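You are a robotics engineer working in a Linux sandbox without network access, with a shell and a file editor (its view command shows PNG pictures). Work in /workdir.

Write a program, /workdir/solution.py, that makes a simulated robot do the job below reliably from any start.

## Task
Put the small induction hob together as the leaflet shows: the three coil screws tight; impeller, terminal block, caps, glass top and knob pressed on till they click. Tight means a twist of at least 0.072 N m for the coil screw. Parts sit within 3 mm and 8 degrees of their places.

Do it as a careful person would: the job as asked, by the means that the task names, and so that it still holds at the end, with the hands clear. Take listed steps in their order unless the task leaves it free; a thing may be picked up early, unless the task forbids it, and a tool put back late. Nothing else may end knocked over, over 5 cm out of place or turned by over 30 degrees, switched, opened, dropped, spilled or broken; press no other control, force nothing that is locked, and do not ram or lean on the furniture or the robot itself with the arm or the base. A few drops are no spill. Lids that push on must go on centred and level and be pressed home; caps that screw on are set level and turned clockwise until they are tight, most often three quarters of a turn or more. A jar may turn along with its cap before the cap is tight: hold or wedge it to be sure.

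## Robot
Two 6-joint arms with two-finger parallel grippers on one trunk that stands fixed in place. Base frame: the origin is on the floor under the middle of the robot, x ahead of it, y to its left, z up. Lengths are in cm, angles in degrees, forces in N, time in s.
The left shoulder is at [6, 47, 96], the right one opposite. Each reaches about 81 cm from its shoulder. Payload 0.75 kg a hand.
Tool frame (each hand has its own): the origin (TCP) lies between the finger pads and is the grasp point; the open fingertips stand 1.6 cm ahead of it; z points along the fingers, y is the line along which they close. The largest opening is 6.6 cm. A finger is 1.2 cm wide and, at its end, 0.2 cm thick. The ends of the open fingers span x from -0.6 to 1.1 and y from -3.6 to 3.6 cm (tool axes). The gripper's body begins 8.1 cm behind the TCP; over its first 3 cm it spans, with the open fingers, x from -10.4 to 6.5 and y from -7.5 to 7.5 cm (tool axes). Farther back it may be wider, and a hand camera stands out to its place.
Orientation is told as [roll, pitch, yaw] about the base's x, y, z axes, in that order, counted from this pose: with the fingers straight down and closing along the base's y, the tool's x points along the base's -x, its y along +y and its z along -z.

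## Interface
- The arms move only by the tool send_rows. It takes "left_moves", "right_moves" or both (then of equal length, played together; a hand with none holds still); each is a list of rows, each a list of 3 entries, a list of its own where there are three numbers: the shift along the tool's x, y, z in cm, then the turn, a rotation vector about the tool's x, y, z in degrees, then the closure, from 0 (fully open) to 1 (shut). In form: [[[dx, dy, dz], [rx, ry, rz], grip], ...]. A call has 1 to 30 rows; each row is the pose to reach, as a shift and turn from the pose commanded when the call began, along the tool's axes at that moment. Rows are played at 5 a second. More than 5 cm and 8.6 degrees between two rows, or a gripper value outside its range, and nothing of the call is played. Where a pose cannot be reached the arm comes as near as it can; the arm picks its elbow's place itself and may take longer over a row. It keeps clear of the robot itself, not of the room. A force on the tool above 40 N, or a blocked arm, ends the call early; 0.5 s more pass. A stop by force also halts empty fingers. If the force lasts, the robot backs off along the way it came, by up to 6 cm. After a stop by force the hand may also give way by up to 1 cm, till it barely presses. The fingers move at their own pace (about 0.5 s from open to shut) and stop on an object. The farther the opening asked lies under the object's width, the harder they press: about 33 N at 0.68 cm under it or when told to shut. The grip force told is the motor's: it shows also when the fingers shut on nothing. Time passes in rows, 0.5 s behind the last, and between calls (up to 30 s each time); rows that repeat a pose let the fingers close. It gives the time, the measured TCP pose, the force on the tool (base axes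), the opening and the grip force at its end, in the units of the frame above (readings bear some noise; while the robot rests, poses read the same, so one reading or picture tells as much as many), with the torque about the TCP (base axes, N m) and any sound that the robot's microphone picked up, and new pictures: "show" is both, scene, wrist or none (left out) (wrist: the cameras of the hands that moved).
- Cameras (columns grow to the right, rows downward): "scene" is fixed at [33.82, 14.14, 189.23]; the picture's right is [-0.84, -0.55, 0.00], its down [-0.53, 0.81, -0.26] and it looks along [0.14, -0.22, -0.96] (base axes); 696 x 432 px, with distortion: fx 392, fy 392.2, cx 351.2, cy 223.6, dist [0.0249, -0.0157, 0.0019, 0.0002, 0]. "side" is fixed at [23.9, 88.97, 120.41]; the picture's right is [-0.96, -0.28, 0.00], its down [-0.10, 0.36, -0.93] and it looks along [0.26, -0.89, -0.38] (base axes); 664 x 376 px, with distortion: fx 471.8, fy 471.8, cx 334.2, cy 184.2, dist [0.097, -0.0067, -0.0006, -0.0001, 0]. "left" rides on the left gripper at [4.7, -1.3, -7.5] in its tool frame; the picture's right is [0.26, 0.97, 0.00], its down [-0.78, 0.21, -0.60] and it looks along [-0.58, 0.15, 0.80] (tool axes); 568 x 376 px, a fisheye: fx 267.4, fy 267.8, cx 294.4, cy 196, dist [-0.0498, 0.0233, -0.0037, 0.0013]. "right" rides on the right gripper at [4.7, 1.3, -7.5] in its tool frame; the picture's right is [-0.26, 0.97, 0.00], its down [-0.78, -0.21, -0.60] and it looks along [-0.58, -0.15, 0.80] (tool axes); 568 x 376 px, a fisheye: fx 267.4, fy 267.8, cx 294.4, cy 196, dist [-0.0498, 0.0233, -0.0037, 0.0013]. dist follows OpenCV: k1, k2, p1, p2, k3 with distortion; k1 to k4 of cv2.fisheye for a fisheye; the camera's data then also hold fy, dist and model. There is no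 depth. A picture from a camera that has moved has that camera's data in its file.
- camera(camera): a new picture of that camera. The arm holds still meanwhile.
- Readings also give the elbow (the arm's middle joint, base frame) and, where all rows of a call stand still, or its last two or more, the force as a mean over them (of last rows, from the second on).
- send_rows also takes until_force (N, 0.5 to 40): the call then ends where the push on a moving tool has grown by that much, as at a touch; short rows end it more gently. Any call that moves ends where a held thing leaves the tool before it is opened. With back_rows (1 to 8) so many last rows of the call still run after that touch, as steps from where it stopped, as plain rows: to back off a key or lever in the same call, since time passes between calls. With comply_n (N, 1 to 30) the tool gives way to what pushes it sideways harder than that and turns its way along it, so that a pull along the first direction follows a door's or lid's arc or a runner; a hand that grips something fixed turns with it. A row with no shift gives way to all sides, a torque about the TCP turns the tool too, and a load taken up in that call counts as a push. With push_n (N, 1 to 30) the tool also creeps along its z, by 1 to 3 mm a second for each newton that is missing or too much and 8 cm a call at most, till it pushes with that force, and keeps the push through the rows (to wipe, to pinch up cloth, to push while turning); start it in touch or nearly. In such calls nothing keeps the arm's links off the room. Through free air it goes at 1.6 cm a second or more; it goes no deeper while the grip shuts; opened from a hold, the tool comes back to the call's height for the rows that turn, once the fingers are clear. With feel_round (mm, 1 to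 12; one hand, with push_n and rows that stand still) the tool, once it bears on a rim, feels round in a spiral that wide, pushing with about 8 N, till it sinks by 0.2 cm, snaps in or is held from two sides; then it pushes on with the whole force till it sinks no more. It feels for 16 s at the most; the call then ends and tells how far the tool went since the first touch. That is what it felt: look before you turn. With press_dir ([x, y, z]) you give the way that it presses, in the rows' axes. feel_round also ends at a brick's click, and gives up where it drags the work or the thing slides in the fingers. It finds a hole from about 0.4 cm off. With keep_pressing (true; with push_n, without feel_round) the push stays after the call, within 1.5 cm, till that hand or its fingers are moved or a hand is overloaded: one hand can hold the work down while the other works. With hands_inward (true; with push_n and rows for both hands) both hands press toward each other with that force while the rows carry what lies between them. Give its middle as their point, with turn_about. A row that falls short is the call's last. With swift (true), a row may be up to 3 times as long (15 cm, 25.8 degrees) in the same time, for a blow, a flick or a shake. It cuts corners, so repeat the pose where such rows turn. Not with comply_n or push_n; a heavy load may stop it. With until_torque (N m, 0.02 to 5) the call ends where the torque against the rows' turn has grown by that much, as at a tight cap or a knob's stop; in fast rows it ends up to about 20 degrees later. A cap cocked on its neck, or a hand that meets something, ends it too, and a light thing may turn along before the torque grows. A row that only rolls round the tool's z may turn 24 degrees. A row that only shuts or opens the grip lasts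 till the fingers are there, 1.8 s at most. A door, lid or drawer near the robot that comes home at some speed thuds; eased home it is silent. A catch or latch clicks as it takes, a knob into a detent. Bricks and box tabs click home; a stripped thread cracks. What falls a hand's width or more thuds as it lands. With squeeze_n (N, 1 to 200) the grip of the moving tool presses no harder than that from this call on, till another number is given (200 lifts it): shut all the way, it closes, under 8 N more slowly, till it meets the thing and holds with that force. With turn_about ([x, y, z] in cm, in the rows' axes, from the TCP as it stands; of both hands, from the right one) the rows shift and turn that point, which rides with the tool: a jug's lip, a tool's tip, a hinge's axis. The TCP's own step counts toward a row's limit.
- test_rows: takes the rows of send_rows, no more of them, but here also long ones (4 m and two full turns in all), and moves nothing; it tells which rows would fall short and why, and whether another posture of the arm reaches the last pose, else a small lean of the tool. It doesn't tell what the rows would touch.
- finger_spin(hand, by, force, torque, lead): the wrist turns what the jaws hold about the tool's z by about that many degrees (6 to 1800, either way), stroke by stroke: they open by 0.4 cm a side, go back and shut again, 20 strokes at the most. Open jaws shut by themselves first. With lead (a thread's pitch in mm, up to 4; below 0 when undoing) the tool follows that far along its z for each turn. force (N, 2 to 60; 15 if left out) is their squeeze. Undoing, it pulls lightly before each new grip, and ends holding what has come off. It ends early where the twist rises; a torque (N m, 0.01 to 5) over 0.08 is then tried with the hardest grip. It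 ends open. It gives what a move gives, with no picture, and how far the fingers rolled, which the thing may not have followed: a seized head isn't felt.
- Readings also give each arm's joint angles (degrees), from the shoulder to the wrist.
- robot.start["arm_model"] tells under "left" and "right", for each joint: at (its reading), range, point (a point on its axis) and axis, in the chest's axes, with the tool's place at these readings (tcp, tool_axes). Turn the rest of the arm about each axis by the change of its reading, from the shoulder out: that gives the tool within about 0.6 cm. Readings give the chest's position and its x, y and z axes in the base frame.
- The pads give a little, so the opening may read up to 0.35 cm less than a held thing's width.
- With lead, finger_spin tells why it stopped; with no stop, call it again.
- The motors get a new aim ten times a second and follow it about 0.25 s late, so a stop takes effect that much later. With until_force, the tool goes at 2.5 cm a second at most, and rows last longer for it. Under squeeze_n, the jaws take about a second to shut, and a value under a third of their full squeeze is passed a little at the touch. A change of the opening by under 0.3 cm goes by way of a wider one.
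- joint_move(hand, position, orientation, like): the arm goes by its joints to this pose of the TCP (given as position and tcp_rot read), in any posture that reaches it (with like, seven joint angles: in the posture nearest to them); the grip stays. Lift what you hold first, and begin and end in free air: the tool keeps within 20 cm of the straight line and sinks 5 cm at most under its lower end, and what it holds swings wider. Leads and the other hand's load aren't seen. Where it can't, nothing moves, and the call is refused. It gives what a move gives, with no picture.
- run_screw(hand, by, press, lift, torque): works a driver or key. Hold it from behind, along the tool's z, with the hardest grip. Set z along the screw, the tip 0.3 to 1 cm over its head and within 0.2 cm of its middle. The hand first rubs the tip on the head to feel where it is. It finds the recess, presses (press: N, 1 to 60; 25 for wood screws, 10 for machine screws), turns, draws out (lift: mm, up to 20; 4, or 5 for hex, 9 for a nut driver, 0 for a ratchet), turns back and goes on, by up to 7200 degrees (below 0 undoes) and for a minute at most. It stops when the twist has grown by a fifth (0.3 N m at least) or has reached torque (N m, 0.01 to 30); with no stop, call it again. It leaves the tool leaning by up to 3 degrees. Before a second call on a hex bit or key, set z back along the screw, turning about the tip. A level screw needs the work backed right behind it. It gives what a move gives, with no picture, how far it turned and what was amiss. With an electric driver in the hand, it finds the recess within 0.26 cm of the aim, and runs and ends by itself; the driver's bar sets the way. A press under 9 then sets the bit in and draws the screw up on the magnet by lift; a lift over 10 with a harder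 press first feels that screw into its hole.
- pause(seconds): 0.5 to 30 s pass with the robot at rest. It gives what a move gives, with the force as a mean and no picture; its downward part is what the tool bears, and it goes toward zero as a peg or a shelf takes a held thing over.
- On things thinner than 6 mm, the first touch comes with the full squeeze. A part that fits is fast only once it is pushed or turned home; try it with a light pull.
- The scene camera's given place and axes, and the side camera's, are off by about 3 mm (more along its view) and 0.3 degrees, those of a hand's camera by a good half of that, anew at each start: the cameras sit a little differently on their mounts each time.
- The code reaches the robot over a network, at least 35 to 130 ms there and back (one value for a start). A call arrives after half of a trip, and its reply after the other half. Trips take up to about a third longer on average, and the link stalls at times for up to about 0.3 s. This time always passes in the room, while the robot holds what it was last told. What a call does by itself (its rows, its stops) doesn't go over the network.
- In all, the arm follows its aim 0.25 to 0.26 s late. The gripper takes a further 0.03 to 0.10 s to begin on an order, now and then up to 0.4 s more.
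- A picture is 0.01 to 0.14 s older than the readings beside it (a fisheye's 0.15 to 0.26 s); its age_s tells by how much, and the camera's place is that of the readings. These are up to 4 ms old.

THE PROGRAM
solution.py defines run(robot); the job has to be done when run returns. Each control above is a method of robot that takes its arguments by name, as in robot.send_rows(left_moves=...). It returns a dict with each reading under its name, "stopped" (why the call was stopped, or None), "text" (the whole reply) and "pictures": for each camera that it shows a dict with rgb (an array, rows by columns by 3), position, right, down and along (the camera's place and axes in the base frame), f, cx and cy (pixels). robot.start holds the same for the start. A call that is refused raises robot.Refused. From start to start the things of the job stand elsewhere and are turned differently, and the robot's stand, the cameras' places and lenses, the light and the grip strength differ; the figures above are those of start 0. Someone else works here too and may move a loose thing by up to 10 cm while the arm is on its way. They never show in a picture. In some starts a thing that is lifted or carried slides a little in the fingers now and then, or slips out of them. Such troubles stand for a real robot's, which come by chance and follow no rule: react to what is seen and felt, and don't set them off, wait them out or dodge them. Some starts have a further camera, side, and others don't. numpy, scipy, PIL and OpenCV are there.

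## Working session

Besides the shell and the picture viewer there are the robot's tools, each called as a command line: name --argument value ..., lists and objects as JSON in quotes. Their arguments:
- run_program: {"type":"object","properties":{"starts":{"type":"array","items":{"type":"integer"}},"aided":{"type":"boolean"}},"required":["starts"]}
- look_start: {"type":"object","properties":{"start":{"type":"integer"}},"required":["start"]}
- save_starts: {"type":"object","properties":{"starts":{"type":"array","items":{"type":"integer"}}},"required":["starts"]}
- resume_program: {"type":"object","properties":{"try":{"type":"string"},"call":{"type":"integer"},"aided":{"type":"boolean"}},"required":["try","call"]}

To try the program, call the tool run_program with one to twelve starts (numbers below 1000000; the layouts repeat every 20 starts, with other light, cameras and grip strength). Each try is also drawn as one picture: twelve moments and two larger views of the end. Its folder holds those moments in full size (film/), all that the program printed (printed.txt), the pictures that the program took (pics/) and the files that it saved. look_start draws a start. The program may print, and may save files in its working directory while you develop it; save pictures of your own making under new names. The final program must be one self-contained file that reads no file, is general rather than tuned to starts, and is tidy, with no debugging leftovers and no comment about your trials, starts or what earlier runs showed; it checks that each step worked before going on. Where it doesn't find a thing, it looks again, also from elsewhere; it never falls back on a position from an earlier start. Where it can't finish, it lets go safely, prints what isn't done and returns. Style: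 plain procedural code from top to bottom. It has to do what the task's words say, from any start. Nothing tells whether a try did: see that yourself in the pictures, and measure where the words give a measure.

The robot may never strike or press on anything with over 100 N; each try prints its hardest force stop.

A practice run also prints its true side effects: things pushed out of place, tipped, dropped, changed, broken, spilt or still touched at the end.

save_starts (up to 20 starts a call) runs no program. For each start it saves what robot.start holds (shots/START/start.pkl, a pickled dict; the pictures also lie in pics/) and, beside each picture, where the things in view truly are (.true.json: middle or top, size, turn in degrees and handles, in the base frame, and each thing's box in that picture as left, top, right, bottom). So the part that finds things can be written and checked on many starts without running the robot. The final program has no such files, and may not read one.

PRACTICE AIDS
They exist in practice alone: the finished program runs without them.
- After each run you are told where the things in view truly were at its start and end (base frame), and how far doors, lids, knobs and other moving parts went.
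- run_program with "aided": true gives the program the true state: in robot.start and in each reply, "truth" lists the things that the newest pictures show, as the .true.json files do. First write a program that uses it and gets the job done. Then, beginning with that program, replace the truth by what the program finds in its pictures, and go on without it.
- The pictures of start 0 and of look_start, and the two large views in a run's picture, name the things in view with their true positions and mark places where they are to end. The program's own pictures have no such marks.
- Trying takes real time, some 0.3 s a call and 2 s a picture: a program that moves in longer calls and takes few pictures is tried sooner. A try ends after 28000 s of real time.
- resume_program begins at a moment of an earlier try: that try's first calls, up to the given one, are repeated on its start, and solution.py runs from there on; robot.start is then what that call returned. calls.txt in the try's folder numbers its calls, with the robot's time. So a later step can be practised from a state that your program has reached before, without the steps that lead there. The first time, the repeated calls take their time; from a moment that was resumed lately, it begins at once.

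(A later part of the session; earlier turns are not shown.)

run_program --starts '[47,48,49,50,51,52,53,54,55,56,57,58]'

```text
start 47: the program ran to its end; ended at 2725 s after 1832 calls; force stops 0; side effects: none; picture: runs/066_start47/film.png
truly, at the start (base frame, cm): cooling fan frame middle [69.8, -41.5, 76.0], turned -90.0 degrees; green power module middle [49.8, -23.5, 77.1], turned -90.0 degrees; key and display strip middle [39.8, -1.5, 78.1], turned -90.0 degrees; touch key spring middle [52.8, -34.5, 76.0], turned -90.0 degrees; touch key spring middle [52.8, -39.0, 76.0], turned -90.0 degrees; air baffle middle [46.8, -41.5, 76.3], turned -90.0 degrees; induction coil middle [65.4, -25.5, 76.8], turned -90.0 degrees; sensor holder middle [52.8, -43.5, 75.9], turned -90.0 degrees; heat sensor middle [40.8, -32.5, 76.0], turned -90.0 degrees; fan impeller middle [60.3, -41.5, 75.9], turned -90.0 degrees; red retaining cap middle [39.8, 15.0, 75.8], turned -90.0 degrees; red retaining cap middle [39.8, 19.4, 75.8], turned -90.0 degrees; red retaining cap middle [39.8, 23.8, 75.8], turned -90.0 degrees; red retaining cap middle [39.8, 28.2, 75.8], turned -90.0 degrees; mains terminal block middle [46.8, -34.0, 76.0], turned -90.0 degrees; coil screw middle [40.8, -17.5, 75.8], turned -90.0 degrees
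truly, at the end (base frame, cm): cooling fan frame middle [66.2, -11.9, 77.2], turned -89.0 degrees; green power module middle [61.9, -0.7, 77.6], turned -89.0 degrees; key and display strip middle [45.1, -4.9, 81.1], turned -89.0 degrees; touch key spring middle [44.9, 0.5, 80.2], turned -147.0 degrees; touch key spring middle [45.0, -2.1, 80.2], turned -146.0 degrees; air baffle middle [59.6, -12.1, 77.5], turned -89.0 degrees; induction coil middle [60.4, -4.6, 79.4], turned -89.0 degrees; sensor holder middle [59.3, -4.6, 79.9], turned -89.0 degrees; heat sensor middle [59.4, -4.6, 80.6], turned -86.0 degrees; fan impeller middle [66.3, -11.9, 77.9], turned 46.0 degrees; red retaining cap middle [44.8, 2.7, 80.0], turned -74.0 degrees; red retaining cap middle [45.2, -12.7, 80.0], turned -148.0 degrees; red retaining cap middle [64.9, -6.4, 77.5], turned -133.0 degrees; red retaining cap middle [59.0, 4.9, 77.5], turned -166.0 degrees; mains terminal block middle [68.8, 2.6, 77.3], turned -89.0 degrees; glass hob top middle [56.8, -4.7, 80.6], turned -89.0 degrees
Could not fit the cap: the cap is not where it was.
Could not fit the coil: test drop.
DONE

start 48: the program ran to its end; ended at 2755 s after 1886 calls; force stops 0; side effects: none; picture: runs/066_start48/film.png
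truly, at the start (base frame, cm): cooling fan frame middle [69.8, -41.5, 76.0], turned -90.0 degrees; green power module middle [49.8, -23.5, 77.1], turned -90.0 degrees; key and display strip middle [39.8, -1.5, 78.1], turned -90.0 degrees; touch key spring middle [52.8, -34.5, 76.0], turned -90.0 degrees; touch key spring middle [52.8, -39.0, 76.0], turned -90.0 degrees; air baffle middle [46.8, -41.5, 76.3], turned -90.0 degrees; induction coil middle [65.4, -25.5, 76.8], turned -90.0 degrees; sensor holder middle [52.8, -43.5, 75.9], turned -90.0 degrees; heat sensor middle [40.8, -32.5, 76.0], turned -90.0 degrees; fan impeller middle [60.3, -41.5, 75.9], turned -90.0 degrees; red retaining cap middle [39.8, 15.0, 75.8], turned -90.0 degrees; red retaining cap middle [39.8, 19.4, 75.8], turned -90.0 degrees; red retaining cap middle [39.8, 23.8, 75.8], turned -90.0 degrees; red retaining cap middle [39.8, 28.2, 75.8], turned -90.0 degrees; mains terminal block middle [46.8, -34.0, 76.0], turned -90.0 degrees; coil screw middle [40.8, -17.5, 75.8], turned -90.0 degrees
truly, at the end (base frame, cm): cooling fan frame middle [66.4, -11.6, 77.2], turned -86.0 degrees; green power module middle [61.8, -0.6, 77.6], turned -86.0 degrees; key and display strip middle [45.0, -5.4, 81.1], turned -86.0 degrees; air baffle middle [59.8, -12.0, 77.5], turned -86.0 degrees; induction coil middle [60.3, -4.5, 79.4], turned -87.0 degrees; sensor holder middle [59.3, -4.5, 79.9], turned 163.0 degrees; fan impeller middle [66.5, -11.6, 77.9], turned 49.0 degrees; red retaining cap middle [44.5, 2.2, 80.0], turned -72.0 degrees; red retaining cap middle [45.5, -13.2, 80.0], turned -100.0 degrees; red retaining cap middle [64.9, -6.2, 77.5], turned 154.0 degrees; red retaining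 cap middle [58.6, 4.9, 77.5], turned -165.0 degrees; mains terminal block middle [68.5, 3.0, 77.3], turned -87.0 degrees; glass hob top middle [56.8, -4.8, 80.6], turned -87.0 degrees; power knob middle [45.3, -10.2, 82.7], turned -87.0 degrees; stubby screwdriver middle [40.0, 37.2, 76.8], turned -91.0 degrees
Could not fit the terminal block: the terminal block is not where it was.
Could not fit the coil: test drop.
DONE

start 49: the program ran to its end; ended at 3267 s after 2009 calls; force stops 0; side effects: none; picture: runs/066_start49/film.png
truly, at the start (base frame, cm): cooling fan frame middle [69.8, -41.5, 76.0], turned -90.0 degrees; green power module middle [49.8, -23.5, 77.1], turned -90.0 degrees; key and display strip middle [39.8, -1.5, 78.1], turned -90.0 degrees; touch key spring middle [52.8, -34.5, 76.0], turned -90.0 degrees; touch key spring middle [52.8, -39.0, 76.0], turned -90.0 degrees; air baffle middle [46.8, -41.5, 76.3], turned -90.0 degrees; induction coil middle [65.4, -25.5, 76.8], turned -90.0 degrees; sensor holder middle [52.8, -43.5, 75.9], turned -90.0 degrees; heat sensor middle [40.8, -32.5, 76.0], turned -90.0 degrees; fan impeller middle [60.3, -41.5, 75.9], turned -90.0 degrees; red retaining cap middle [39.8, 15.0, 75.8], turned -90.0 degrees; red retaining cap middle [39.8, 19.4, 75.8], turned -90.0 degrees; red retaining cap middle [39.8, 23.8, 75.8], turned -90.0 degrees; red retaining cap middle [39.8, 28.2, 75.8], turned -90.0 degrees; mains terminal block middle [46.8, -34.0, 76.0], turned -90.0 degrees; coil screw middle [40.8, -17.5, 75.8], turned -90.0 degrees
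truly, at the end (base frame, cm): cooling fan frame middle [47.9, 0.6, 77.2], turned 89.0 degrees; green power module middle [51.7, -10.8, 77.6], turned 89.0 degrees; key and display strip middle [68.7, -7.3, 81.1], turned 89.0 degrees; touch key spring middle [68.6, -12.7, 80.2], turned 33.0 degrees; touch key spring middle [68.7, -10.1, 80.2], turned 13.0 degrees; air baffle middle [54.6, 0.5, 77.5], turned 89.0 degrees; induction coil middle [53.4, -7.0, 79.4], turned 89.0 degrees; sensor holder middle [54.4, -7.0, 79.9], turned -24.0 degrees; heat sensor middle [54.5, -7.0, 80.6], turned -136.0 degrees; fan impeller middle [47.9, 0.6, 77.9], turned -136.0 degrees; red retaining cap middle [68.6, -15.0, 80.0], turned 103.0 degrees; red retaining cap middle [68.8, 0.4, 80.0], turned 42.0 degrees; red retaining cap middle [48.9, -5.1, 77.5], turned -6.0 degrees; red retaining cap middle [54.3, -16.6, 77.5], turned 14.0 degrees; mains terminal block middle [44.6, -13.9, 77.3], turned 89.0 degrees; coil screw middle [46.4, -6.9, 78.9], turned -27.0 degrees
Could not fit the power module: stopped in row 1 (right hand): the held thing left the tool; the commanded pose is now the measured one.
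Could not fit the coil: test drop.
Could not fit the coil: stopped in row 8 (left hand): the held thing left the tool; the commanded pose is now the measured one.
Could not fit the coil: stopped in row 7 (right hand): the held thing left the tool; the commanded pose is now the measured one.
Could not lay the screwdriver aside: test drop.
Could not lay the screwdriver aside: there is no way to get the screwdriver to its place.
Could not lay the screwdriver aside: there is no way to get the screwdriver to its place.
Could not lay the screwdriver aside: there is no way to get the screwdriver to its place.
Could not lay the screwdriver aside: there is no way to get the screwdriver to its place.

start 50: the program ran to its end; ended at 2994 s after 1991 calls; force stops 1, the hardest at 40 N; side effects: none; picture: runs/066_start50/film.png
truly, at the start (base frame, cm): cooling fan frame middle [69.8, -41.5, 76.0], turned -90.0 degrees; green power module middle [49.8, -23.5, 77.1], turned -90.0 degrees; key and display strip middle [39.8, -1.5, 78.1], turned -90.0 degrees; touch key spring middle [52.8, -34.5, 76.0], turned -90.0 degrees; touch key spring middle [52.8, -39.0, 76.0], turned -90.0 degrees; air baffle middle [46.8, -41.5, 76.3], turned -90.0 degrees; induction coil middle [65.4, -25.5, 76.8], turned -90.0 degrees; sensor holder middle [52.8, -43.5, 75.9], turned -90.0 degrees; heat sensor middle [40.8, -32.5, 76.0], turned -90.0 degrees; fan impeller middle [60.3, -41.5, 75.9], turned -90.0 degrees; red retaining cap middle [39.8, 15.0, 75.8], turned -90.0 degrees; red retaining cap middle [39.8, 19.4, 75.8], turned -90.0 degrees; red retaining cap middle [39.8, 23.8, 75.8], turned -90.0 degrees; red retaining cap middle [39.8, 28.2, 75.8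], turned -90.0 degrees; mains terminal block middle [46.8, -34.0, 76.0], turned -90.0 degrees; coil screw middle [40.8, -17.5, 75.8], turned -90.0 degrees
truly, at the end (base frame, cm): cooling fan frame middle [65.9, -11.7, 77.2], turned -90.0 degrees; green power module middle [61.8, -0.4, 77.6], turned -90.0 degrees; key and display strip middle [44.9, -4.4, 81.1], turned -90.0 degrees; air baffle middle [59.2, -11.7, 77.5], turned -90.0 degrees; induction coil middle [60.2, -4.2, 79.4], turned -90.0 degrees; sensor holder middle [59.1, -4.2, 79.9], turned -88.0 degrees; fan impeller middle [65.9, -11.7, 77.9], turned 46.0 degrees; red retaining cap middle [44.8, 3.3, 80.0], turned -75.0 degrees; red retaining cap middle [44.9, -12.1, 80.0], turned -148.0 degrees; red retaining cap middle [64.6, -6.2, 77.5], turned -180.0 degrees; red retaining cap middle [59.0, 5.2, 77.5], turned -123.0 degrees; mains terminal block middle [68.8, 2.8, 77.3], turned -90.0 degrees; glass hob top middle [56.6, -4.3, 80.6], turned -89.0 degrees; power knob middle [44.9, -9.2, 82.7], turned -90.0 degrees; stubby screwdriver middle [40.1, 36.9, 76.8], turned -89.0 degrees
Could not fit the power module: test drop.
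Could not fit the cap: the cap is not where it was.
Could not set the glass top on: the glass top does not come up.
Could not set the glass top on: stopped in row 1 (right hand): the force on the tool passed its limit at 40 N (the readings are from after the stop); the commanded pose is now the measured one.
DONE

start 51: the program ran to its end; ended at 2241 s after 1500 calls; force stops 0; side effects: none; picture: runs/066_start51/film.png
truly, at the start (base frame, cm): cooling fan frame middle [69.8, -41.5, 76.0], turned -90.0 degrees; green power module middle [49.8, -23.5, 77.1], turned -90.0 degrees; key and display strip middle [39.8, -1.5, 78.1], turned -90.0 degrees; touch key spring middle [52.8, -34.5, 76.0], turned -90.0 degrees; touch key spring middle [52.8, -39.0, 76.0], turned -90.0 degrees; air baffle middle [46.8, -41.5, 76.3], turned -90.0 degrees; induction coil middle [65.4, -25.5, 76.8], turned -90.0 degrees; sensor holder middle [52.8, -43.5, 75.9], turned -90.0 degrees; heat sensor middle [40.8, -32.5, 76.0], turned -90.0 degrees; fan impeller middle [60.3, -41.5, 75.9], turned -90.0 degrees; red retaining cap middle [39.8, 15.0, 75.8], turned -90.0 degrees; red retaining cap middle [39.8, 19.4, 75.8], turned -90.0 degrees; red retaining cap middle [39.8, 23.8, 75.8], turned -90.0 degrees; red retaining cap middle [39.8, 28.2, 75.8], turned -90.0 degrees; mains terminal block middle [46.8, -34.0, 76.0], turned -90.0 degrees; coil screw middle [40.8, -17.5, 75.8], turned -90.0 degrees
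truly, at the end (base frame, cm): cooling fan frame middle [65.8, 3.8, 77.2], turned -89.0 degrees; green power module middle [61.7, 15.0, 77.6], turned -89.0 degrees; key and display strip middle [44.7, 10.9, 81.1], turned -89.0 degrees; touch key spring middle [44.6, 16.5, 80.2], turned -159.0 degrees; touch key spring middle [44.7, 13.9, 80.2], turned -149.0 degrees; air baffle middle [59.1, 3.7, 77.5], turned -89.0 degrees; induction coil middle [60.0, 11.2, 79.4], turned -89.0 degrees; sensor holder middle [52.8, -43.5, 75.9], turned -90.0 degrees; heat sensor middle [40.8, -32.5, 76.0], turned -90.0 degrees; fan impeller middle [65.8, 3.8, 77.9], turned 47.0 degrees; red retaining cap middle [44.5, 18.6, 80.0], turned -74.0 degrees; red retaining cap middle [44.8, 3.2, 80.0], turned -134.0 degrees; red retaining cap middle [64.5, 9.4, 77.5], turned 151.0 degrees; red retaining cap middle [58.7, 20.7, 77.5], turned -164.0 degrees; mains terminal block middle [68.5, 18.4, 77.3], turned -89.0 degrees; coil screw middle [54.9, 18.0, 79.4], turned -172.0 degrees
Could not tighten a screw: test drop.
Could not tighten a screw: there is no way to get the screwdriver to its place.
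Could not tighten a screw: there is no way to get the screwdriver to its place.
Could not tighten a screw: there is no way to get the screwdriver to its place.
Could not tighten a screw: there is no way to get the screwdriver to its place.

start 52: the program ran to its end; ended at 3011 s after 1971 calls; force stops 0; side effects: none; picture: runs/066_start52/film.png
truly, at the start (base frame, cm): cooling fan frame middle [69.8, -41.5, 76.0], turned -90.0 degrees; green power module middle [49.8, -23.5, 77.1], turned -90.0 degrees; key and display strip middle [39.8, -1.5, 78.1], turned -90.0 degrees; touch key spring middle [52.8, -34.5, 76.0], turned -90.0 degrees; touch key spring middle [52.8, -39.0, 76.0], turned -90.0 degrees; air baffle middle [46.8, -41.5, 76.3], turned -90.0 degrees; induction coil middle [65.4, -25.5, 76.8], turned -90.0 degrees; sensor holder middle [52.8, -43.5, 75.9], turned -90.0 degrees; heat sensor middle [40.8, -32.5, 76.0], turned -90.0 degrees; fan impeller middle [60.3, -41.5, 75.9], turned -90.0 degrees; red retaining cap middle [39.8, 15.0, 75.8], turned -90.0 degrees; red retaining cap middle [39.8, 19.4, 75.8], turned -90.0 degrees; red retaining cap middle [39.8, 23.8, 75.8], turned -90.0 degrees; red retaining cap middle [39.8, 28.2, 75.8], turned -90.0 degrees; mains terminal block middle [46.8, -34.0, 76.0], turned -90.0 degrees; coil screw middle [40.8, -17.5, 75.8], turned -90.0 degrees
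truly, at the end (base frame, cm): cooling fan frame middle [66.4, -11.1, 77.2], turned -87.0 degrees; green power module middle [61.8, 0.0, 77.6], turned -87.0 degrees; key and display strip middle [45.0, -4.7, 81.1], turned -87.0 degrees; touch key spring middle [44.7, 0.8, 80.2], turned -139.0 degrees; air baffle middle [59.7, -11.4, 77.5], turned -87.0 degrees; induction coil middle [60.3, -3.9, 79.4], turned -87.0 degrees; sensor holder middle [59.3, -4.0, 79.9], turned -88.0 degrees; fan impeller middle [66.4, -11.0, 77.9], turned 47.0 degrees; red retaining cap middle [44.6, 3.0, 80.0], turned -89.0 degrees; red retaining cap middle [45.4, -12.4, 80.0], turned -97.0 degrees; red retaining cap middle [64.9, -5.6, 77.5], turned 179.0 degrees; red retaining cap middle [58.7, 5.5, 77.5], turned -162.0 degrees; mains terminal block middle [68.6, 3.5, 77.3], turned -87.0 degrees; glass hob top middle [56.8, -4.1, 80.6], turned -87.0 degrees; power knob middle [45.3, -9.5, 82.7], turned -87.0 degrees; stubby screwdriver middle [39.9, 37.2, 76.8], turned -92.0 degrees
Could not slide the glass top aside: the glass top is not where it was.
Could not fit the key strip: test drop.
Could not fit the coil: stopped in row 10 (right hand): the held thing left the tool; the commanded pose is now the measured one.
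Could not put the screwdriver back: test drop.
DONE

start 53: the program ran to its end; ended at 2923 s after 1921 calls; force stops 0; side effects: none; picture: runs/066_start53/film.png
truly, at the start (base frame, cm): cooling fan frame middle [69.8, -41.5, 76.0], turned -90.0 degrees; green power module middle [49.8, -23.5, 77.1], turned -90.0 degrees; key and display strip middle [39.8, -1.5, 78.1], turned -90.0 degrees; touch key spring middle [52.8, -34.5, 76.0], turned -90.0 degrees; touch key spring middle [52.8, -39.0, 76.0], turned -90.0 degrees; air baffle middle [46.8, -41.5, 76.3], turned -90.0 degrees; induction coil middle [65.4, -25.5, 76.8], turned -90.0 degrees; sensor holder middle [52.8, -43.5, 75.9], turned -90.0 degrees; heat sensor middle [40.8, -32.5, 76.0], turned -90.0 degrees; fan impeller middle [60.3, -41.5, 75.9], turned -90.0 degrees; red retaining cap middle [39.8, 15.0, 75.8], turned -90.0 degrees; red retaining cap middle [39.8, 19.4, 75.8], turned -90.0 degrees; red retaining cap middle [39.8, 23.8, 75.8], turned -90.0 degrees; red retaining cap middle [39.8, 28.2, 75.8], turned -90.0 degrees; mains terminal block middle [46.8, -34.0, 76.0], turned -90.0 degrees; coil screw middle [40.8, -17.5, 75.8], turned -90.0 degrees
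truly, at the end (base frame, cm): cooling fan frame middle [66.4, -11.3, 77.2], turned -87.0 degrees; green power module middle [61.7, -0.2, 77.6], turned -87.0 degrees; key and display strip middle [45.0, -5.0, 81.1], turned -87.0 degrees; touch key spring middle [44.6, 0.4, 80.2], turned -146.0 degrees; touch key spring middle [44.8, -2.1, 80.2], turned -133.0 degrees; air baffle middle [59.7, -11.7, 77.5], turned -87.0 degrees; induction coil middle [60.3, -4.2, 79.4], turned -87.0 degrees; sensor holder middle [59.2, -4.2, 79.9], turned 160.0 degrees; heat sensor middle [59.2, -4.2, 80.6], turned 38.0 degrees; fan impeller middle [66.4, -11.3, 77.9], turned 48.0 degrees; red retaining cap middle [44.5, 2.6, 80.0], turned -74.0 degrees; red retaining cap middle [45.4, -12.7, 80.0], turned -102.0 degrees; red retaining cap middle [64.8, -5.8, 77.5], turned 134.0 degrees; red retaining cap middle [58.6, 5.2, 77.5], turned -164.0 degrees; mains terminal block middle [68.5, 3.3, 77.3], turned -86.0 degrees; glass hob top middle [56.7, -4.4, 80.6], turned -87.0 degrees
Could not fit the fan frame: test drop.
Could not tighten a screw: the screwdriver has shifted in the hand.
DONE

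start 54: the program ran to its end; ended at 2889 s after 2004 calls; force stops 0; side effects: none; picture: runs/066_start54/film.png
truly, at the start (base frame, cm): cooling fan frame middle [69.8, -41.5, 76.0], turned -90.0 degrees; green power module middle [49.8, -23.5, 77.1], turned -90.0 degrees; key and display strip middle [39.8, -1.5, 78.1], turned -90.0 degrees; touch key spring middle [52.8, -34.5, 76.0], turned -90.0 degrees; touch key spring middle [52.8, -39.0, 76.0], turned -90.0 degrees; air baffle middle [46.8, -41.5, 76.3], turned -90.0 degrees; induction coil middle [65.4, -25.5, 76.8], turned -90.0 degrees; sensor holder middle [52.8, -43.5, 75.9], turned -90.0 degrees; heat sensor middle [40.8, -32.5, 76.0], turned -90.0 degrees; fan impeller middle [60.3, -41.5, 75.9], turned -90.0 degrees; red retaining cap middle [39.8, 15.0, 75.8], turned -90.0 degrees; red retaining cap middle [39.8, 19.4, 75.8], turned -90.0 degrees; red retaining cap middle [39.8, 23.8, 75.8], turned -90.0 degrees; red retaining cap middle [39.8, 28.2, 75.8], turned -90.0 degrees; mains terminal block middle [46.8, -34.0, 76.0], turned -90.0 degrees; glass hob top middle [59.0, 27.5, 76.5], turned -90.0 degrees
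truly, at the end (base frame, cm): cooling fan frame middle [66.1, -11.4, 77.2], turned -90.0 degrees; green power module middle [62.0, -0.1, 77.6], turned -90.0 degrees; key and display strip middle [45.0, -4.0, 81.1], turned -90.0 degrees; touch key spring middle [45.0, 1.5, 80.2], turned -148.0 degrees; touch key spring middle [45.0, -1.1, 80.2], turned -165.0 degrees; air baffle middle [59.4, -11.4, 77.5], turned -90.0 degrees; induction coil middle [60.4, -4.0, 79.4], turned -90.0 degrees; sensor holder middle [59.3, -3.9, 79.9], turned 93.0 degrees; heat sensor middle [59.3, -3.9, 80.6], turned -180.0 degrees; fan impeller middle [66.1, -11.4, 77.9], turned 46.0 degrees; red retaining cap middle [45.0, 3.7, 80.0], turned -74.0 degrees; red retaining cap middle [45.0, -11.7, 80.0], turned -136.0 degrees; red retaining cap middle [64.8, -5.8, 77.5], turned 150.0 degrees; red retaining cap middle [59.2, 5.5, 77.5], turned -167.0 degrees; mains terminal block middle [69.0, 3.1, 77.3], turned -90.0 degrees; glass hob top middle [56.8, -4.0, 80.6], turned -90.0 degrees
Could not fit the fan frame: the fingers landed on the fan frame.
Could not set the glass top on: test drop.
DONE

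start 55: the program ran to its end; ended at 2948 s after 1987 calls; force stops 0; side effects: none; picture: runs/066_start55/film.png
truly, at the start (base frame, cm): cooling fan frame middle [69.8, -41.5, 76.0], turned -90.0 degrees; green power module middle [49.8, -23.5, 77.1], turned -90.0 degrees; key and display strip middle [39.8, -1.5, 78.1], turned -90.0 degrees; touch key spring middle [52.8, -34.5, 76.0], turned -90.0 degrees; touch key spring middle [52.8, -39.0, 76.0], turned -90.0 degrees; air baffle middle [46.8, -41.5, 76.3], turned -90.0 degrees; induction coil middle [65.4, -25.5, 76.8], turned -90.0 degrees; sensor holder middle [52.8, -43.5, 75.9], turned -90.0 degrees; heat sensor middle [40.8, -32.5, 76.0], turned -90.0 degrees; fan impeller middle [60.3, -41.5, 75.9], turned -90.0 degrees; red retaining cap middle [39.8, 15.0, 75.8], turned -90.0 degrees; red retaining cap middle [39.8, 19.4, 75.8], turned -90.0 degrees; red retaining cap middle [39.8, 23.8, 75.8], turned -90.0 degrees; red retaining cap middle [39.8, 28.2, 75.8], turned -90.0 degrees; mains terminal block middle [46.8, -34.0, 76.0], turned -90.0 degrees; coil screw middle [40.8, -17.5, 75.8], turned -90.0 degrees
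truly, at the end (base frame, cm): cooling fan frame middle [66.4, -11.4, 77.2], turned -87.0 degrees; green power module middle [61.7, -0.3, 77.6], turned -87.0 degrees; key and display strip middle [45.0, -5.0, 81.1], turned -87.0 degrees; touch key spring middle [44.8, 0.5, 80.2], turned 179.0 degrees; touch key spring middle [44.9, -2.1, 80.2], turned -147.0 degrees; air baffle middle [59.7, -11.7, 77.5], turned -87.0 degrees; induction coil middle [60.3, -4.2, 79.4], turned -87.0 degrees; sensor holder middle [59.3, -4.2, 79.9], turned 96.0 degrees; heat sensor middle [59.3, -4.2, 80.6], turned 48.0 degrees; fan impeller middle [66.4, -11.4, 77.9], turned 48.0 degrees; red retaining cap middle [44.6, 2.7, 80.0], turned -72.0 degrees; red retaining cap middle [45.4, -12.7, 80.0], turned -101.0 degrees; red retaining cap middle [64.8, -5.9, 77.5], turned 153.0 degrees; red retaining cap middle [58.7, 5.2, 77.5], turned -164.0 degrees; mains terminal block middle [68.6, 3.2, 77.3], turned -87.0 degrees; glass hob top middle [56.8, -4.4, 80.6], turned -87.0 degrees
Could not fit the spring: the spring is not where it was.
Could not tighten a screw: the screwdriver has shifted in the hand.
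DONE

start 56: the program ran to its end; ended at 3470 s after 2227 calls; force stops 0; side effects: none; picture: runs/066_start56/film.png
truly, at the start (base frame, cm): cooling fan frame middle [69.8, -41.5, 76.0], turned -90.0 degrees; green power module middle [49.8, -23.5, 77.1], turned -90.0 degrees; key and display strip middle [39.8, -1.5, 78.1], turned -90.0 degrees; touch key spring middle [52.8, -34.5, 76.0], turned -90.0 degrees; touch key spring middle [52.8, -39.0, 76.0], turned -90.0 degrees; air baffle middle [46.8, -41.5, 76.3], turned -90.0 degrees; induction coil middle [65.4, -25.5, 76.8], turned -90.0 degrees; sensor holder middle [52.8, -43.5, 75.9], turned -90.0 degrees; heat sensor middle [40.8, -32.5, 76.0], turned -90.0 degrees; fan impeller middle [60.3, -41.5, 75.9], turned -90.0 degrees; red retaining cap middle [39.8, 15.0, 75.8], turned -90.0 degrees; red retaining cap middle [39.8, 19.4, 75.8], turned -90.0 degrees; red retaining cap middle [39.8, 23.8, 75.8], turned -90.0 degrees; red retaining cap middle [39.8, 28.2, 75.8], turned -90.0 degrees; mains terminal block middle [46.8, -34.0, 76.0], turned -90.0 degrees; coil screw middle [40.8, -17.5, 75.8], turned -90.0 degrees
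truly, at the end (base frame, cm): cooling fan frame middle [66.6, -11.5, 77.2], turned -86.0 degrees; green power module middle [61.8, -0.5, 77.6], turned -86.0 degrees; key and display strip middle [45.1, -5.4, 81.1], turned -86.0 degrees; touch key spring middle [44.9, -2.6, 80.2], turned -154.0 degrees; air baffle middle [59.9, -11.9, 77.5], turned -86.0 degrees; induction coil middle [60.4, -4.4, 79.4], turned -86.0 degrees; sensor holder middle [59.3, -4.5, 79.9], turned 175.0 degrees; heat sensor middle [59.3, -4.4, 80.6], turned -175.0 degrees; fan impeller middle [66.6, -11.5, 77.9], turned 49.0 degrees; red retaining cap middle [44.5, 2.2, 80.0], turned -71.0 degrees; red retaining cap middle [45.6, -13.2, 80.0], turned -98.0 degrees; red retaining cap middle [64.9, -6.0, 77.5], turned 153.0 degrees; red retaining cap middle [58.6, 5.0, 77.5], turned -164.0 degrees; mains terminal block middle [68.5, 3.1, 77.3], turned -86.0 degrees; glass hob top middle [56.8, -4.7, 80.6], turned -86.0 degrees; power knob middle [45.4, -10.2, 82.7], turned -87.0 degrees
Could not slide the glass top aside: the fingers landed on the glass top.
Could not tighten a screw: the screwdriver has shifted in the hand.
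Could not tighten a screw: the screwdriver has shifted in the hand.
Could not tighten a screw: the screwdriver has shifted in the hand.
Could not tighten a screw: the screwdriver has shifted in the hand.
DONE

start 57: the program ran to its end; ended at 2550 s after 1772 calls; force stops 0; side effects: none; picture: runs/066_start57/film.png
truly, at the start (base frame, cm): cooling fan frame middle [69.8, -41.5, 76.0], turned -90.0 degrees; green power module middle [49.8, -23.5, 77.1], turned -90.0 degrees; key and display strip middle [39.8, -1.5, 78.1], turned -90.0 degrees; touch key spring middle [52.8, -34.5, 76.0], turned -90.0 degrees; touch key spring middle [52.8, -39.0, 76.0], turned -90.0 degrees; air baffle middle [46.8, -41.5, 76.3], turned -90.0 degrees; induction coil middle [65.4, -25.5, 76.8], turned -90.0 degrees; sensor holder middle [52.8, -43.5, 75.9], turned -90.0 degrees; heat sensor middle [40.8, -32.5, 76.0], turned -90.0 degrees; fan impeller middle [60.3, -41.5, 75.9], turned -90.0 degrees; red retaining cap middle [39.8, 15.0, 75.8], turned -90.0 degrees; red retaining cap middle [39.8, 19.4, 75.8], turned -90.0 degrees; red retaining cap middle [39.8, 23.8, 75.8], turned -90.0 degrees; red retaining cap middle [39.8, 28.2, 75.8], turned -90.0 degrees; mains terminal block middle [46.8, -34.0, 76.0], turned -90.0 degrees; coil screw middle [40.8, -17.5, 75.8], turned -90.0 degrees
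truly, at the end (base frame, cm): cooling fan frame middle [66.4, -11.1, 77.2], turned -87.0 degrees; green power module middle [61.7, -0.1, 77.6], turned -87.0 degrees; key and display strip middle [45.0, -4.8, 81.1], turned -87.0 degrees; touch key spring middle [44.7, 0.6, 80.2], turned -141.0 degrees; induction coil middle [60.3, -4.0, 79.4], turned -87.0 degrees; sensor holder middle [59.2, -4.0, 79.9], turned 162.0 degrees; fan impeller middle [66.4, -11.1, 77.9], turned 48.0 degrees; red retaining cap middle [44.5, 2.8, 80.0], turned -101.0 degrees; red retaining cap middle [45.4, -12.6, 80.0], turned -146.0 degrees; red retaining cap middle [64.8, -5.7, 77.5], turned -178.0 degrees; red retaining cap middle [58.6, 5.4, 77.5], turned -164.0 degrees; mains terminal block middle [68.5, 3.5, 77.3], turned -87.0 degrees; glass hob top middle [56.7, -4.2, 80.6], turned -87.0 degrees; power knob middle [45.2, -9.6, 82.7], turned -87.0 degrees; stubby screwdriver middle [40.2, 37.0, 76.8], turned -91.0 degrees
Could not fit the cap: the cap is not where it was.
DONE

start 58: the program ran to its end; ended at 2813 s after 1907 calls; force stops 0; side effects: none; picture: runs/066_start58/film.png
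truly, at the start (base frame, cm): cooling fan frame middle [69.8, -41.5, 76.0], turned -90.0 degrees; green power module middle [49.8, -23.5, 77.1], turned -90.0 degrees; key and display strip middle [39.8, -1.5, 78.1], turned -90.0 degrees; touch key spring middle [52.8, -34.5, 76.0], turned -90.0 degrees; touch key spring middle [52.8, -39.0, 76.0], turned -90.0 degrees; air baffle middle [46.8, -41.5, 76.3], turned -90.0 degrees; induction coil middle [65.4, -25.5, 76.8], turned -90.0 degrees; sensor holder middle [52.8, -43.5, 75.9], turned -90.0 degrees; heat sensor middle [40.8, -32.5, 76.0], turned -90.0 degrees; fan impeller middle [60.3, -41.5, 75.9], turned -90.0 degrees; red retaining cap middle [39.8, 15.0, 75.8], turned -90.0 degrees; red retaining cap middle [39.8, 19.4, 75.8], turned -90.0 degrees; red retaining cap middle [39.8, 23.8, 75.8], turned -90.0 degrees; red retaining cap middle [39.8, 28.2, 75.8], turned -90.0 degrees; mains terminal block middle [46.8, -34.0, 76.0], turned -90.0 degrees; coil screw middle [40.8, -17.5, 75.8], turned -90.0 degrees
truly, at the end (base frame, cm): cooling fan frame middle [66.2, -11.7, 77.2], turned -89.0 degrees; green power module middle [61.9, -0.5, 77.6], turned -89.0 degrees; key and display strip middle [45.0, -4.7, 81.1], turned -89.0 degrees; air baffle middle [59.5, -11.9, 77.5], turned -89.0 degrees; induction coil middle [60.3, -4.4, 79.4], turned -89.0 degrees; sensor holder middle [59.3, -4.4, 79.9], turned 160.0 degrees; fan impeller middle [66.2, -11.7, 77.9], turned 47.0 degrees; red retaining cap middle [44.8, 2.9, 80.0], turned -75.0 degrees; red retaining cap middle [45.2, -12.5, 80.0], turned -149.0 degrees; red retaining cap middle [64.8, -6.2, 77.5], turned -180.0 degrees; red retaining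 cap middle [59.0, 5.1, 77.5], turned -164.0 degrees; mains terminal block middle [68.8, 2.8, 77.3], turned -89.0 degrees; glass hob top middle [56.8, -4.5, 80.6], turned -89.0 degrees; power knob middle [45.1, -9.5, 82.7], turned -89.0 degrees; stubby screwdriver middle [40.3, 37.0, 76.8], turned -89.0 degrees
Could not tighten a screw: the screwdriver does not come straight.
DONE
```

```bash
cd /workdir; grep "SETBACK\|heard: pop\|DOUBT" runs/066_*/notes.txt | cut -c10-170; echo; grep -n "driver\|touch\|rolled\|SETBACK" runs/066_start56/notes.txt | cut -c1-120 | head -90
```

```text
start47/notes.txt:801 c533 v72 SETBACK the cap is not where it was 
start47/notes.txt:1113 c748 v103 SETBACK test drop 
start48/notes.txt:260 c136 v32 SETBACK the terminal block is not where it was 
start48/notes.txt:1067 c726 v101 SETBACK test drop 
start49/notes.txt:550 c334 v50 SETBACK stopped in row 1 (right hand): the held thing left the tool; the commanded pose is now the measured one 
start49/notes.txt:1191 c767 v105 SETBACK test drop 
start49/notes.txt:1300 c824 v122 SETBACK stopped in row 8 (left hand): the held thing left the tool; the commanded pose is now the measured one 
start49/notes.txt:1418 c883 v139 SETBACK stopped in row 7 (right hand): the held thing left the tool; the commanded pose is now the measured one 
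start49/notes.txt:2913 c1841 v241 SETBACK test drop 
start49/notes.txt:2989 c1885 v257 SETBACK there is no way to get the screwdriver to its place 
start49/notes.txt:3092 c1929 v273 SETBACK there is no way to get the screwdriver to its place 
start49/notes.txt:3178 c1964 v285 SETBACK there is no way to get the screwdriver to its place 
start49/notes.txt:3244 c1999 v297 SETBACK there is no way to get the screwdriver to its place 
start50/notes.txt:521 c321 v50 SETBACK test drop 
start50/notes.txt:938 c608 v92 SETBACK the cap is not where it was 
start50/notes.txt:2610 c1748 v207 SETBACK the glass top does not come up 
start50/notes.txt:2739 c1826 v227 SETBACK stopped in row 1 (right hand): the force on the tool passed its limit at 40 N (the readings are from after the stop); t
start51/notes.txt:1933 c1341 v149 SETBACK test drop 
start51/notes.txt:2005 c1385 v165 SETBACK there is no way to get the screwdriver to its place 
start51/notes.txt:2088 c1420 v177 SETBACK there is no way to get the screwdriver to its place 
start51/notes.txt:2153 c1455 v189 SETBACK there is no way to get the screwdriver to its place 
start51/notes.txt:2217 c1490 v201 SETBACK there is no way to get the screwdriver to its place 
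start52/notes.txt:142 c59 v25 SETBACK the glass top is not where it was 
start52/notes.txt:754 c463 v73 SETBACK test drop 
start52/notes.txt:1247 c810 v120 SETBACK stopped in row 10 (right hand): the held thing left the tool; the commanded pose is now the measured one 
start52/notes.txt:2880 c1890 v235 SETBACK test drop 
start53/notes.txt:382 c216 v37 SETBACK test drop 
start53/notes.txt:1819 c1197 v148 SETBACK the screwdriver has shifted in the hand 
start54/notes.txt:378 c217 v39 SETBACK the fingers landed on the fan frame 
start54/notes.txt:2639 c1841 v201 SETBACK test drop 
start55/notes.txt:893 c608 v78 SETBACK the spring is not where it was 
start55/notes.txt:1907 c1289 v152 SETBACK the screwdriver has shifted in the hand 
start56/notes.txt:148 c62 v25 SETBACK the fingers landed on the glass top 
start56/notes.txt:1701 c1127 v139 SETBACK the screwdriver has shifted in the hand 
start56/notes.txt:2340 c1522 v182 SETBACK the screwdriver has shifted in the hand 
start56/notes.txt:2554 c1646 v202 SETBACK the screwdriver has shifted in the hand 
start56/notes.txt:2719 c1734 v219 SETBACK the screwdriver has shifted in the hand 
start57/notes.txt:655 c434 v64 SETBACK the cap is not where it was 
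start58/notes.txt:2005 c1369 v152 SETBACK the screwdriver does not come straight 

10:104 c56 v24 find screwdriver [0.59 0.36] [40.01 38.35 75.36] [64.29 41.64 75.35]
22:148 c62 v25 SETBACK the fingers landed on the glass top 
30:205 c97 v37 find screwdriver [0.75 0.44] [40.02 38.31 75.38] [ 38.49 -41.98 75.37]
447:1457 c973 v126 driver 0.74 [-0.46 0.06 7.62] [-0.28 0.06 0.42] 3.29
452:1475 c989 v127 driver 0.79 [-0.01 0.13 7.61] [-0.3 0.05 0.41] 3.27
453:1487 c993 v128 driver 0.67 [-0.05 0.08 7.61] [-0.32 0.03 0.41] 3.27
456:1494 c1001 v128 touch 4.96 [ 0.15 -0.03 0.26] [0.1 1.2 9.1]
457:1498 c1002 v128 rolled False False 148.71 [-0.26 0.07 4.57] [-1.6 1.1 7.9]
458:1506 c1006 v129 driver 0.68 [0.08 0.02 7.58] [-0.32 0.02 0.39] 3.27
461:1513 c1014 v129 touch 4.87 [-0.01 -0.12 0.07] [-3.5 1.7 5.9]
462:1519 c1015 v129 rolled False False 148.04 [ 0.17 -0.05 4.54] [ 3. -1.4 6.5]
463:1526 c1019 v130 driver 0.64 [-0.22 0. 7.57] [-0.32 0.03 0.37] 3.24
466:1534 c1027 v130 touch 4.65 [-0.04 0.15 -0.23] [-3.5 3.8 6. ]
467:1539 c1028 v130 rolled False False 148.46 [-0.16 0.05 4.5 ] [ 2.3 -1.4 7.2]
468:1546 c1032 v131 driver 0.65 [-0.19 -0.01 7.6 ] [-0.33 0.02 0.4 ] 3.24
471:1554 c1041 v131 touch 4.54 [ 0.04 0.06 -0.11] [-4.3 3.9 6.6]
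472:1561 c1042 v131 rolled False False 148.42 [-0.05 0.06 4.4 ] [-2.5 2.3 4.6]
473:1569 c1046 v132 driver 0.64 [-0.27 -0.05 7.56] [-0.32 0.02 0.36] 3.24
476:1576 c1054 v132 touch 4.54 [0.06 0.02 0. ] [-1.5 0.5 9.3]
477:1582 c1055 v132 rolled False False 148.17 [-0.1 0.12 4.37] [-4.7 4.3 4.4]
478:1589 c1059 v133 driver 0.63 [-0.32 -0.11 7.5 ] [-0.3 0.01 0.3 ] 3.24
481:1595 c1065 v133 touch 4.68 [ 0.02 -0.16 0.14] [-4.7 3.7 5.6]
482:1599 c1066 v133 rolled False False 148.15 [-0.24 0.23 4.39] [-0.9 0.8 3.9]
483:1607 c1070 v134 driver 0.61 [-0.22 -0.03 7.57] [-0.33 0.01 0.37] 3.24
486:1613 c1077 v134 touch 4.42 [ 0.06 0.05 -0.22] [-2.2 3.3 6.2]
487:1618 c1078 v134 rolled False False 148.27 [-0.17 0.09 4.26] [-5.9 4.7 2.4]
488:1626 c1082 v135 driver 0.66 [-0.18 0.01 7.56] [-0.33 0.01 0.36] 3.24
491:1631 c1088 v135 touch 4.36 [ 0.06 -0.05 -0.05] [-6.6 5.6 5.7]
492:1636 c1089 v135 rolled False False 147.87 [-0.02 0.03 4.17] [ 1.9 -2.1 6.8]
493:1643 c1093 v136 driver 0.65 [-0.34 -0.03 7.54] [-0.32 0.01 0.34] 3.24
496:1649 c1099 v136 touch 4.45 [ 0.05 -0.17 0.09] [ 0.1 -0.7 8.6]
498:1651 c1100 v136 rolled False True -22.24 [ 0.13 -0.12 4.21] [-1. 0.5 -0.3]
499:1658 c1105 v137 driver 0.66 [-0.4 -0.07 7.56] [-0.34 0. 0.36] 3.24
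502:1664 c1112 v137 touch 4.48 [ 0.11 -0.04 0.02] [-1.5 1.6 7.8]
503:1670 c1113 v137 rolled True False -21.52 [ 0.15 -0.18 4.21] [-0.5 0. 0.9]
504:1676 c1117 v138 driver 0.65 [-1.38 -0.06 7.77] [-0.66 0.01 0.6 ] 3.24
507:1701 c1127 v139 SETBACK the screwdriver has shifted in the hand 
511:1759 c1162 v151 find screwdriver [0.76 0.39] [40.55 39.2 75.38] [ 38.36 -42.7 75.38]
521:1809 c1188 v153 driver 0.74 [-0.33 -0.05 7.67] [-0.29 0.06 0.47] 3.29
522:1820 c1192 v154 driver 0.6 [-0.31 -0.06 7.6 ] [-0.27 0.05 0.4 ] 3.29
525:1828 c1200 v154 touch 4.37 [ 0.04 -0.19 -0.33] [-1.7 1.2 5.8]
527:1829 c1201 v154 rolled False True -94.75 [-0.11 -0.16 4.27] [ 4.6 -4.4 3.8]
528:1835 c1206 v155 driver 0.64 [-0.62 -0.1 7.63] [-0.3 0.04 0.44] 3.29
531:1841 c1212 v155 touch 4.53 [ 0.12 -0.12 0.08] [-0.2 1.3 7. ]
532:1849 c1213 v155 rolled True False -22.17 [ 0.24 -0.22 4.51] [ 0.8 -0.8 7.6]
533:1855 c1217 v156 driver 0.64 [-0.72 -0.11 7.59] [-0.28 0.04 0.41] 3.29
536:1862 c1225 v156 touch 4.32 [ 0.07 -0.17 -0.21] [-0.4 -0.7 7.5]
538:1864 c1226 v156 rolled False True -87.64 [-0.1 -0.26 4.2 ] [ 2. -1.4 1. ]
539:1870 c1231 v157 driver 0.73 [-1.05 -0.14 7.61] [-0.31 0.03 0.45] 3.27
542:1878 c1240 v157 touch 4.24 [ 0.12 -0.02 -0.08] [-6.3 5.5 6.4]
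544:1883 c1241 v157 rolled True True -87.48 [-0.3 -0.45 4.06] [ 0.9 -1.1 1.3]
545:1889 c1246 v158 driver 0.67 [-3.26 -0.16 7.5 ] [-0.77 0.02 0.75] 3.24
554:1947 c1280 v161 driver 0.73 [-0.43 -0.14 7.71] [-0.29 0.06 0.51] 3.29
559:1966 c1297 v162 driver 0.8 [ 0.11 -0.24 7.63] [-0.28 0.05 0.45] 3.29
560:1978 c1301 v163 driver 0.66 [ 0.1 -0.27 7.57] [-0.26 0.05 0.39] 3.29
563:1985 c1309 v163 touch 4.73 [ 0.13 -0.18 0.03] [-1.7 0.2 8.9]
564:1992 c1310 v163 rolled False False 147.46 [ 0.18 -0.08 4.5 ] [-1.4 2. 8.1]
565:1999 c1314 v164 driver 0.71 [-0.2 -0.36 7.65] [-0.38 0.04 0.46] 3.24
568:2008 c1324 v164 touch 4.54 [ 0.06 -0.02 -0.19] [-1.1 -0.3 6.3]
569:2013 c1325 v164 rolled False False 147.71 [-0.03 0.03 4.35] [-4.4 2.8 3.8]
570:2020 c1329 v165 driver 0.7 [-0.33 -0.32 7.65] [-0.39 0.04 0.46] 3.24
573:2028 c1338 v165 touch 4.44 [ 0.1 -0.09 -0.09] [-10.8 5.8 7.6]
574:2034 c1339 v165 rolled False False 147.36 [-0.12 0.02 4.24] [ 3.7 -2.5 9.8]
575:2042 c1343 v166 driver 0.7 [-0.41 -0.34 7.66] [-0.41 0.02 0.47] 3.22
578:2048 c1350 v166 touch 4.46 [0.05 0.05 0.02] [-1.6 1.1 6.7]
579:2053 c1351 v166 rolled False False 147.54 [-0.14 0.11 4.17] [ 3.7 -1.1 6.7]
580:2060 c1355 v167 driver 0.68 [-0.54 -0.36 7.71] [-0.44 0.01 0.52] 3.22
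583:2067 c1363 v167 touch 4.39 [ 0.13 -0.12 -0.07] [-4. 2.4 5.3]
584:2073 c1364 v167 rolled False False 147.9 [-0.31 0.13 4.04] [-8.7 5.3 3.2]
585:2081 c1368 v168 driver 0.66 [-0.36 -0.26 7.66] [-0.4 0.02 0.46] 3.22
588:2087 c1375 v168 touch 4.22 [ 0.08 0.02 -0.18] [-1.5 1.4 8.7]
589:2094 c1376 v168 rolled False False 147.45 [-0.26 0.05 4.01] [-10.3 6.2 5.7]
590:2102 c1380 v169 driver 0.69 [-0.27 -0.27 7.62] [-0.42 0.01 0.43] 3.22
593:2109 c1389 v169 touch 4.25 [0.1 0.04 0.04] [-10.9 5.4 5.3]
594:2114 c1390 v169 rolled False False 147.83 [-0.13 0.09 3.95] [ 1.1 -1. 7.2]
595:2121 c1394 v170 driver 0.67 [-0.26 -0.17 7.56] [-0.39 0.02 0.36] 3.22
598:2130 c1404 v170 touch 4.16 [ 0.06 -0.01 -0.09] [-12. 5.1 6.9]
600:2133 c1405 v170 rolled False True -44.9 [ 0.1 -0.08 4.06] [ 0.9 -0.6 2.2]
601:2139 c1410 v171 driver 0.7 [-0.42 -0.17 7.53] [-0.37 0.02 0.33] 3.22
604:2144 c1415 v171 touch 4.29 [ 0.14 -0.02 0.14] [ 4.2 -1.2 5.9]
606:2150 c1416 v171 rolled True True -32.76 [ 0.15 -0.03 4.07] [ 0.4 -0.9 0.3]
607:2157 c1421 v172 driver 0.69 [-0.47 -0.18 7.43] [-0.31 0.02 0.23] 3.22
638:2287 c1498 v179 driver 0.73 [-0.29 -0.05 7.59] [-0.24 0.06 0.39] 3.27
639:2298 c1502 v180 driver 0.68 [-0.29 -0.08 7.64] [-0.26 0.06 0.44] 3.27
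642:2303 c1507 v180 touch 4.7 [0.01 0.01 0. ] [-1.2 0.6 6.7]
643:2308 c1508 v180 rolled False False 148.17 [-0.12 0.04 4.55] [-4.9 3.5 0.5]
644:2315 c1512 v181 driver 0.59 [-3.56 -0.1 6.44] [-0.18 0. 0.09] 3.27
647:2340 c1522 v182 SETBACK the screwdriver has shifted in the hand 
651:2398 c1557 v194 find screwdriver [0.76 0.41] [40.35 38.32 75.38] [38.6 35.33 75.38]
661:2448 c1583 v196 driver 0.72 [-0.45 0.02 7.62] [-0.28 0.06 0.42] 3.29
```

```bash
cd /workdir && grep -n "TEST DROP\|stray\|SETBACK\|screwdriver" runs/066_start49/notes.txt | tail -22 | cut -c1-170; echo; grep -n "TEST DROP\|stray\|SETBACK\|screwdriver" runs/066_start51/notes.txt | tail -12 | cut -c1-170; ls runs/066_start49/film | head -20; cat dev/show.py
```

```text
339:1187 c764 v105 TEST DROP coil [54.6 -0.21 85.23 -0.1 1.18 89.13]
340:1191 c767 v105 SETBACK test drop 
342:1268 c811 v121 stray coil [0.78 0.78 0.78 0.7 0.7 0.7 0. ] [54.66 0. 78.85 0.06 0.18 88.81]
345:1268 c811 v121 find screwdriver [0.79 0.47] [40.39 37.78 75.23] [38.78 34.75 75.22]
356:1300 c824 v122 SETBACK stopped in row 8 (left hand): the held thing left the tool; the commanded pose is now the measured one 
358:1378 c869 v138 stray coil [0.7 0.7 0.7 0.7 0.7 0.7 0. ] [54.94 0.22 79.19 0.54 -1.89 29.44]
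361:1378 c869 v138 find screwdriver [0.79 0.45] [40.39 37.79 75.23] [38.77 34.75 75.22]
372:1418 c883 v139 SETBACK stopped in row 7 (right hand): the held thing left the tool; the commanded pose is now the measured one 
374:1495 c928 v155 stray coil [0.78 0.78 0.78 0.78 0.78 0.7 0. ] [54.62 -0.04 78.83 0.1 0.15 88.89]
377:1495 c928 v155 find screwdriver [0.78 0.45] [40.39 37.79 75.23] [38.8 34.74 75.22]
757:2895 c1827 v241 refit screwdriver 0.59 [ 0.1 -0.15 0.01 0. 0. 3.25]
761:2909 c1838 v241 TEST DROP aside [40.94 45.61 85.93 -0. -0.05 -0.57]
764:2913 c1841 v241 SETBACK test drop 
766:2989 c1885 v257 stray screwdriver [0.52 0.45 0.45 0.42 0.4 0.4 0.4 0.39 0.39 0.38 0.38 0.37 0.37 0.36 0.36 0.35 0.34 0.31 0. ] [ 44.26 37.18 75.87 12.95 4.58 172.1 ]
770:2989 c1885 v257 SETBACK there is no way to get the screwdriver to its place 
772:3092 c1929 v273 stray screwdriver [0.43 0.42 0.42 0.42 0.42 0.39 0.39 0.38 0.37 0.37 0.37 0.36 0.35 0.35 0.34 0.32 0.31 0.3 0. ] [ 46.65 43.18 74.37 -1.92 2.15 -91.75
775:3092 c1929 v273 find screwdriver [0.42 0.4 ] [ 38.27 -43.06 75.22] [59.17 23.41 75.22]
777:3092 c1929 v273 SETBACK there is no way to get the screwdriver to its place 
781:3178 c1964 v285 find screwdriver [0.51 0.43] [ 38.29 -42.64 75.22] [59.2 23.44 75.22]
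783:3178 c1964 v285 SETBACK there is no way to get the screwdriver to its place 
787:3244 c1999 v297 find screwdriver [0.52 0.41] [ 38.31 -43. 75.22] [59.4 23.47 75.22]
789:3244 c1999 v297 SETBACK there is no way to get the screwdriver to its place 

10:100 c56 v24 find screwdriver [0.59 0.37] [40.4 38.62 75.42] [42.1 40.01 75.43]
587:1930 c1338 v149 TEST DROP drive [54.72 18.58 85.97 -1.54 1.69 -1.68]
588:1933 c1341 v149 SETBACK test drop 
590:2005 c1385 v165 stray screwdriver [0.43 0.41 0.39 0.33 0.33 0.33 0.32 0.32 0.31 0.31 0.31 0.31 0.31 0.3 0.29 0.29 0.29 0.29 0. ] [ 60.08 11.9 77.83 2.1 6.5 137.28]
593:2005 c1385 v165 find screwdriver [0.4 0.38] [50.12 -0.36 75.42] [ 38.76 -42.02 75.42]
597:2005 c1385 v165 SETBACK there is no way to get the screwdriver to its place 
601:2088 c1420 v177 find screwdriver [0.51 0.38] [50.15 -0.4 75.42] [ 38.68 -42.07 75.42]
605:2088 c1420 v177 SETBACK there is no way to get the screwdriver to its place 
609:2153 c1455 v189 find screwdriver [0.46 0.35] [50.08 -0.4 75.43] [ 38.72 -42.03 75.42]
613:2153 c1455 v189 SETBACK there is no way to get the screwdriver to its place 
617:2217 c1490 v201 find screwdriver [0.43 0.38] [50.14 -0.79 75.42] [ 38.71 -42.04 75.42]
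621:2217 c1490 v201 SETBACK there is no way to get the screwdriver to its place 
00_0s.png
01_53s.png
02_182s.png
03_293s.png
04_455s.png
05_719s.png
06_1094s.png
07_1354s.png
08_1678s.png
09_2068s.png
10_2815s.png
11_3267s.png
# show.py RUN cols size zoom idx... : crops round the fingertips with the model's edges; size 0 = whole
exec(open('/workdir/dev/lib.py').read())
def recorded(run):
    global L,VW
    L=pickle.load(open(folder(run)+'/log.pkl','rb'));VW=pickle.load(open(folder(run)+'/views.pkl','rb'));load('016_start1')
def get(k,after=True):
    d=VW[k]
    for h,a in arms.items(): a.errors=d['errors'][h];a.mount=d['mounts'][h]
    v=view_at(L,d['i']);bench.board=thing_at(BOARD,d['board'])
    bench.things=[thing_at(KINDS[t[0]].shape,t[1],t[0]) for t in (d.get('after',d['things']) if after else d['things'])]
    for t in bench.things:
        if t.name=='glass top': bench.glass=t
        if t.name=='base':
            bench.base=t
            if isinstance(d.get('solids'),list): t.shape=d['solids']
    return v
def crop(v,k,size,zoom,marks=True,at=None):
    im=overlay(v,[sighting(v,t,bench.things) for t in bench.things] if marks else [],zoom,False)
    if size:
        u=project(v,carry(v.tool.pose,(.8,0,3)) if at is None else at);u=(np.array(v.image.shape[1::-1])-1-u)*zoom
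        im=cv2.getRectSubPix(im,(int(size*zoom),int(size*zoom*.8)),tuple(u))
    cv2.putText(im,str(k),(5,22),0,.7,(0,255,255),2);return im
if __name__=='__main__' and len(sys.argv)>4 and 'show' in sys.argv[0]:
    recorded(sys.argv[1]);ims=[]
    for a in sys.argv[5:]:
        k=int(a.strip('n'));ims.append(crop(get(k),k,int(sys.argv[3]),int(sys.argv[4]),'n' not in a))
    save(ims,int(sys.argv[2]))
def cal026():
    recorded('026');V=[get(k) for k in range(len(VW))];E,B,P=pickle.load(open('/workdir/dev/data/cal026.pkl','rb'))
    set_errors(np.r_[E['left'],E['right']],V);bench.board.pose=B
    for t,p in zip(bench.things,P): t.pose=p
    for v in V: mask_view(v)
    return V
```

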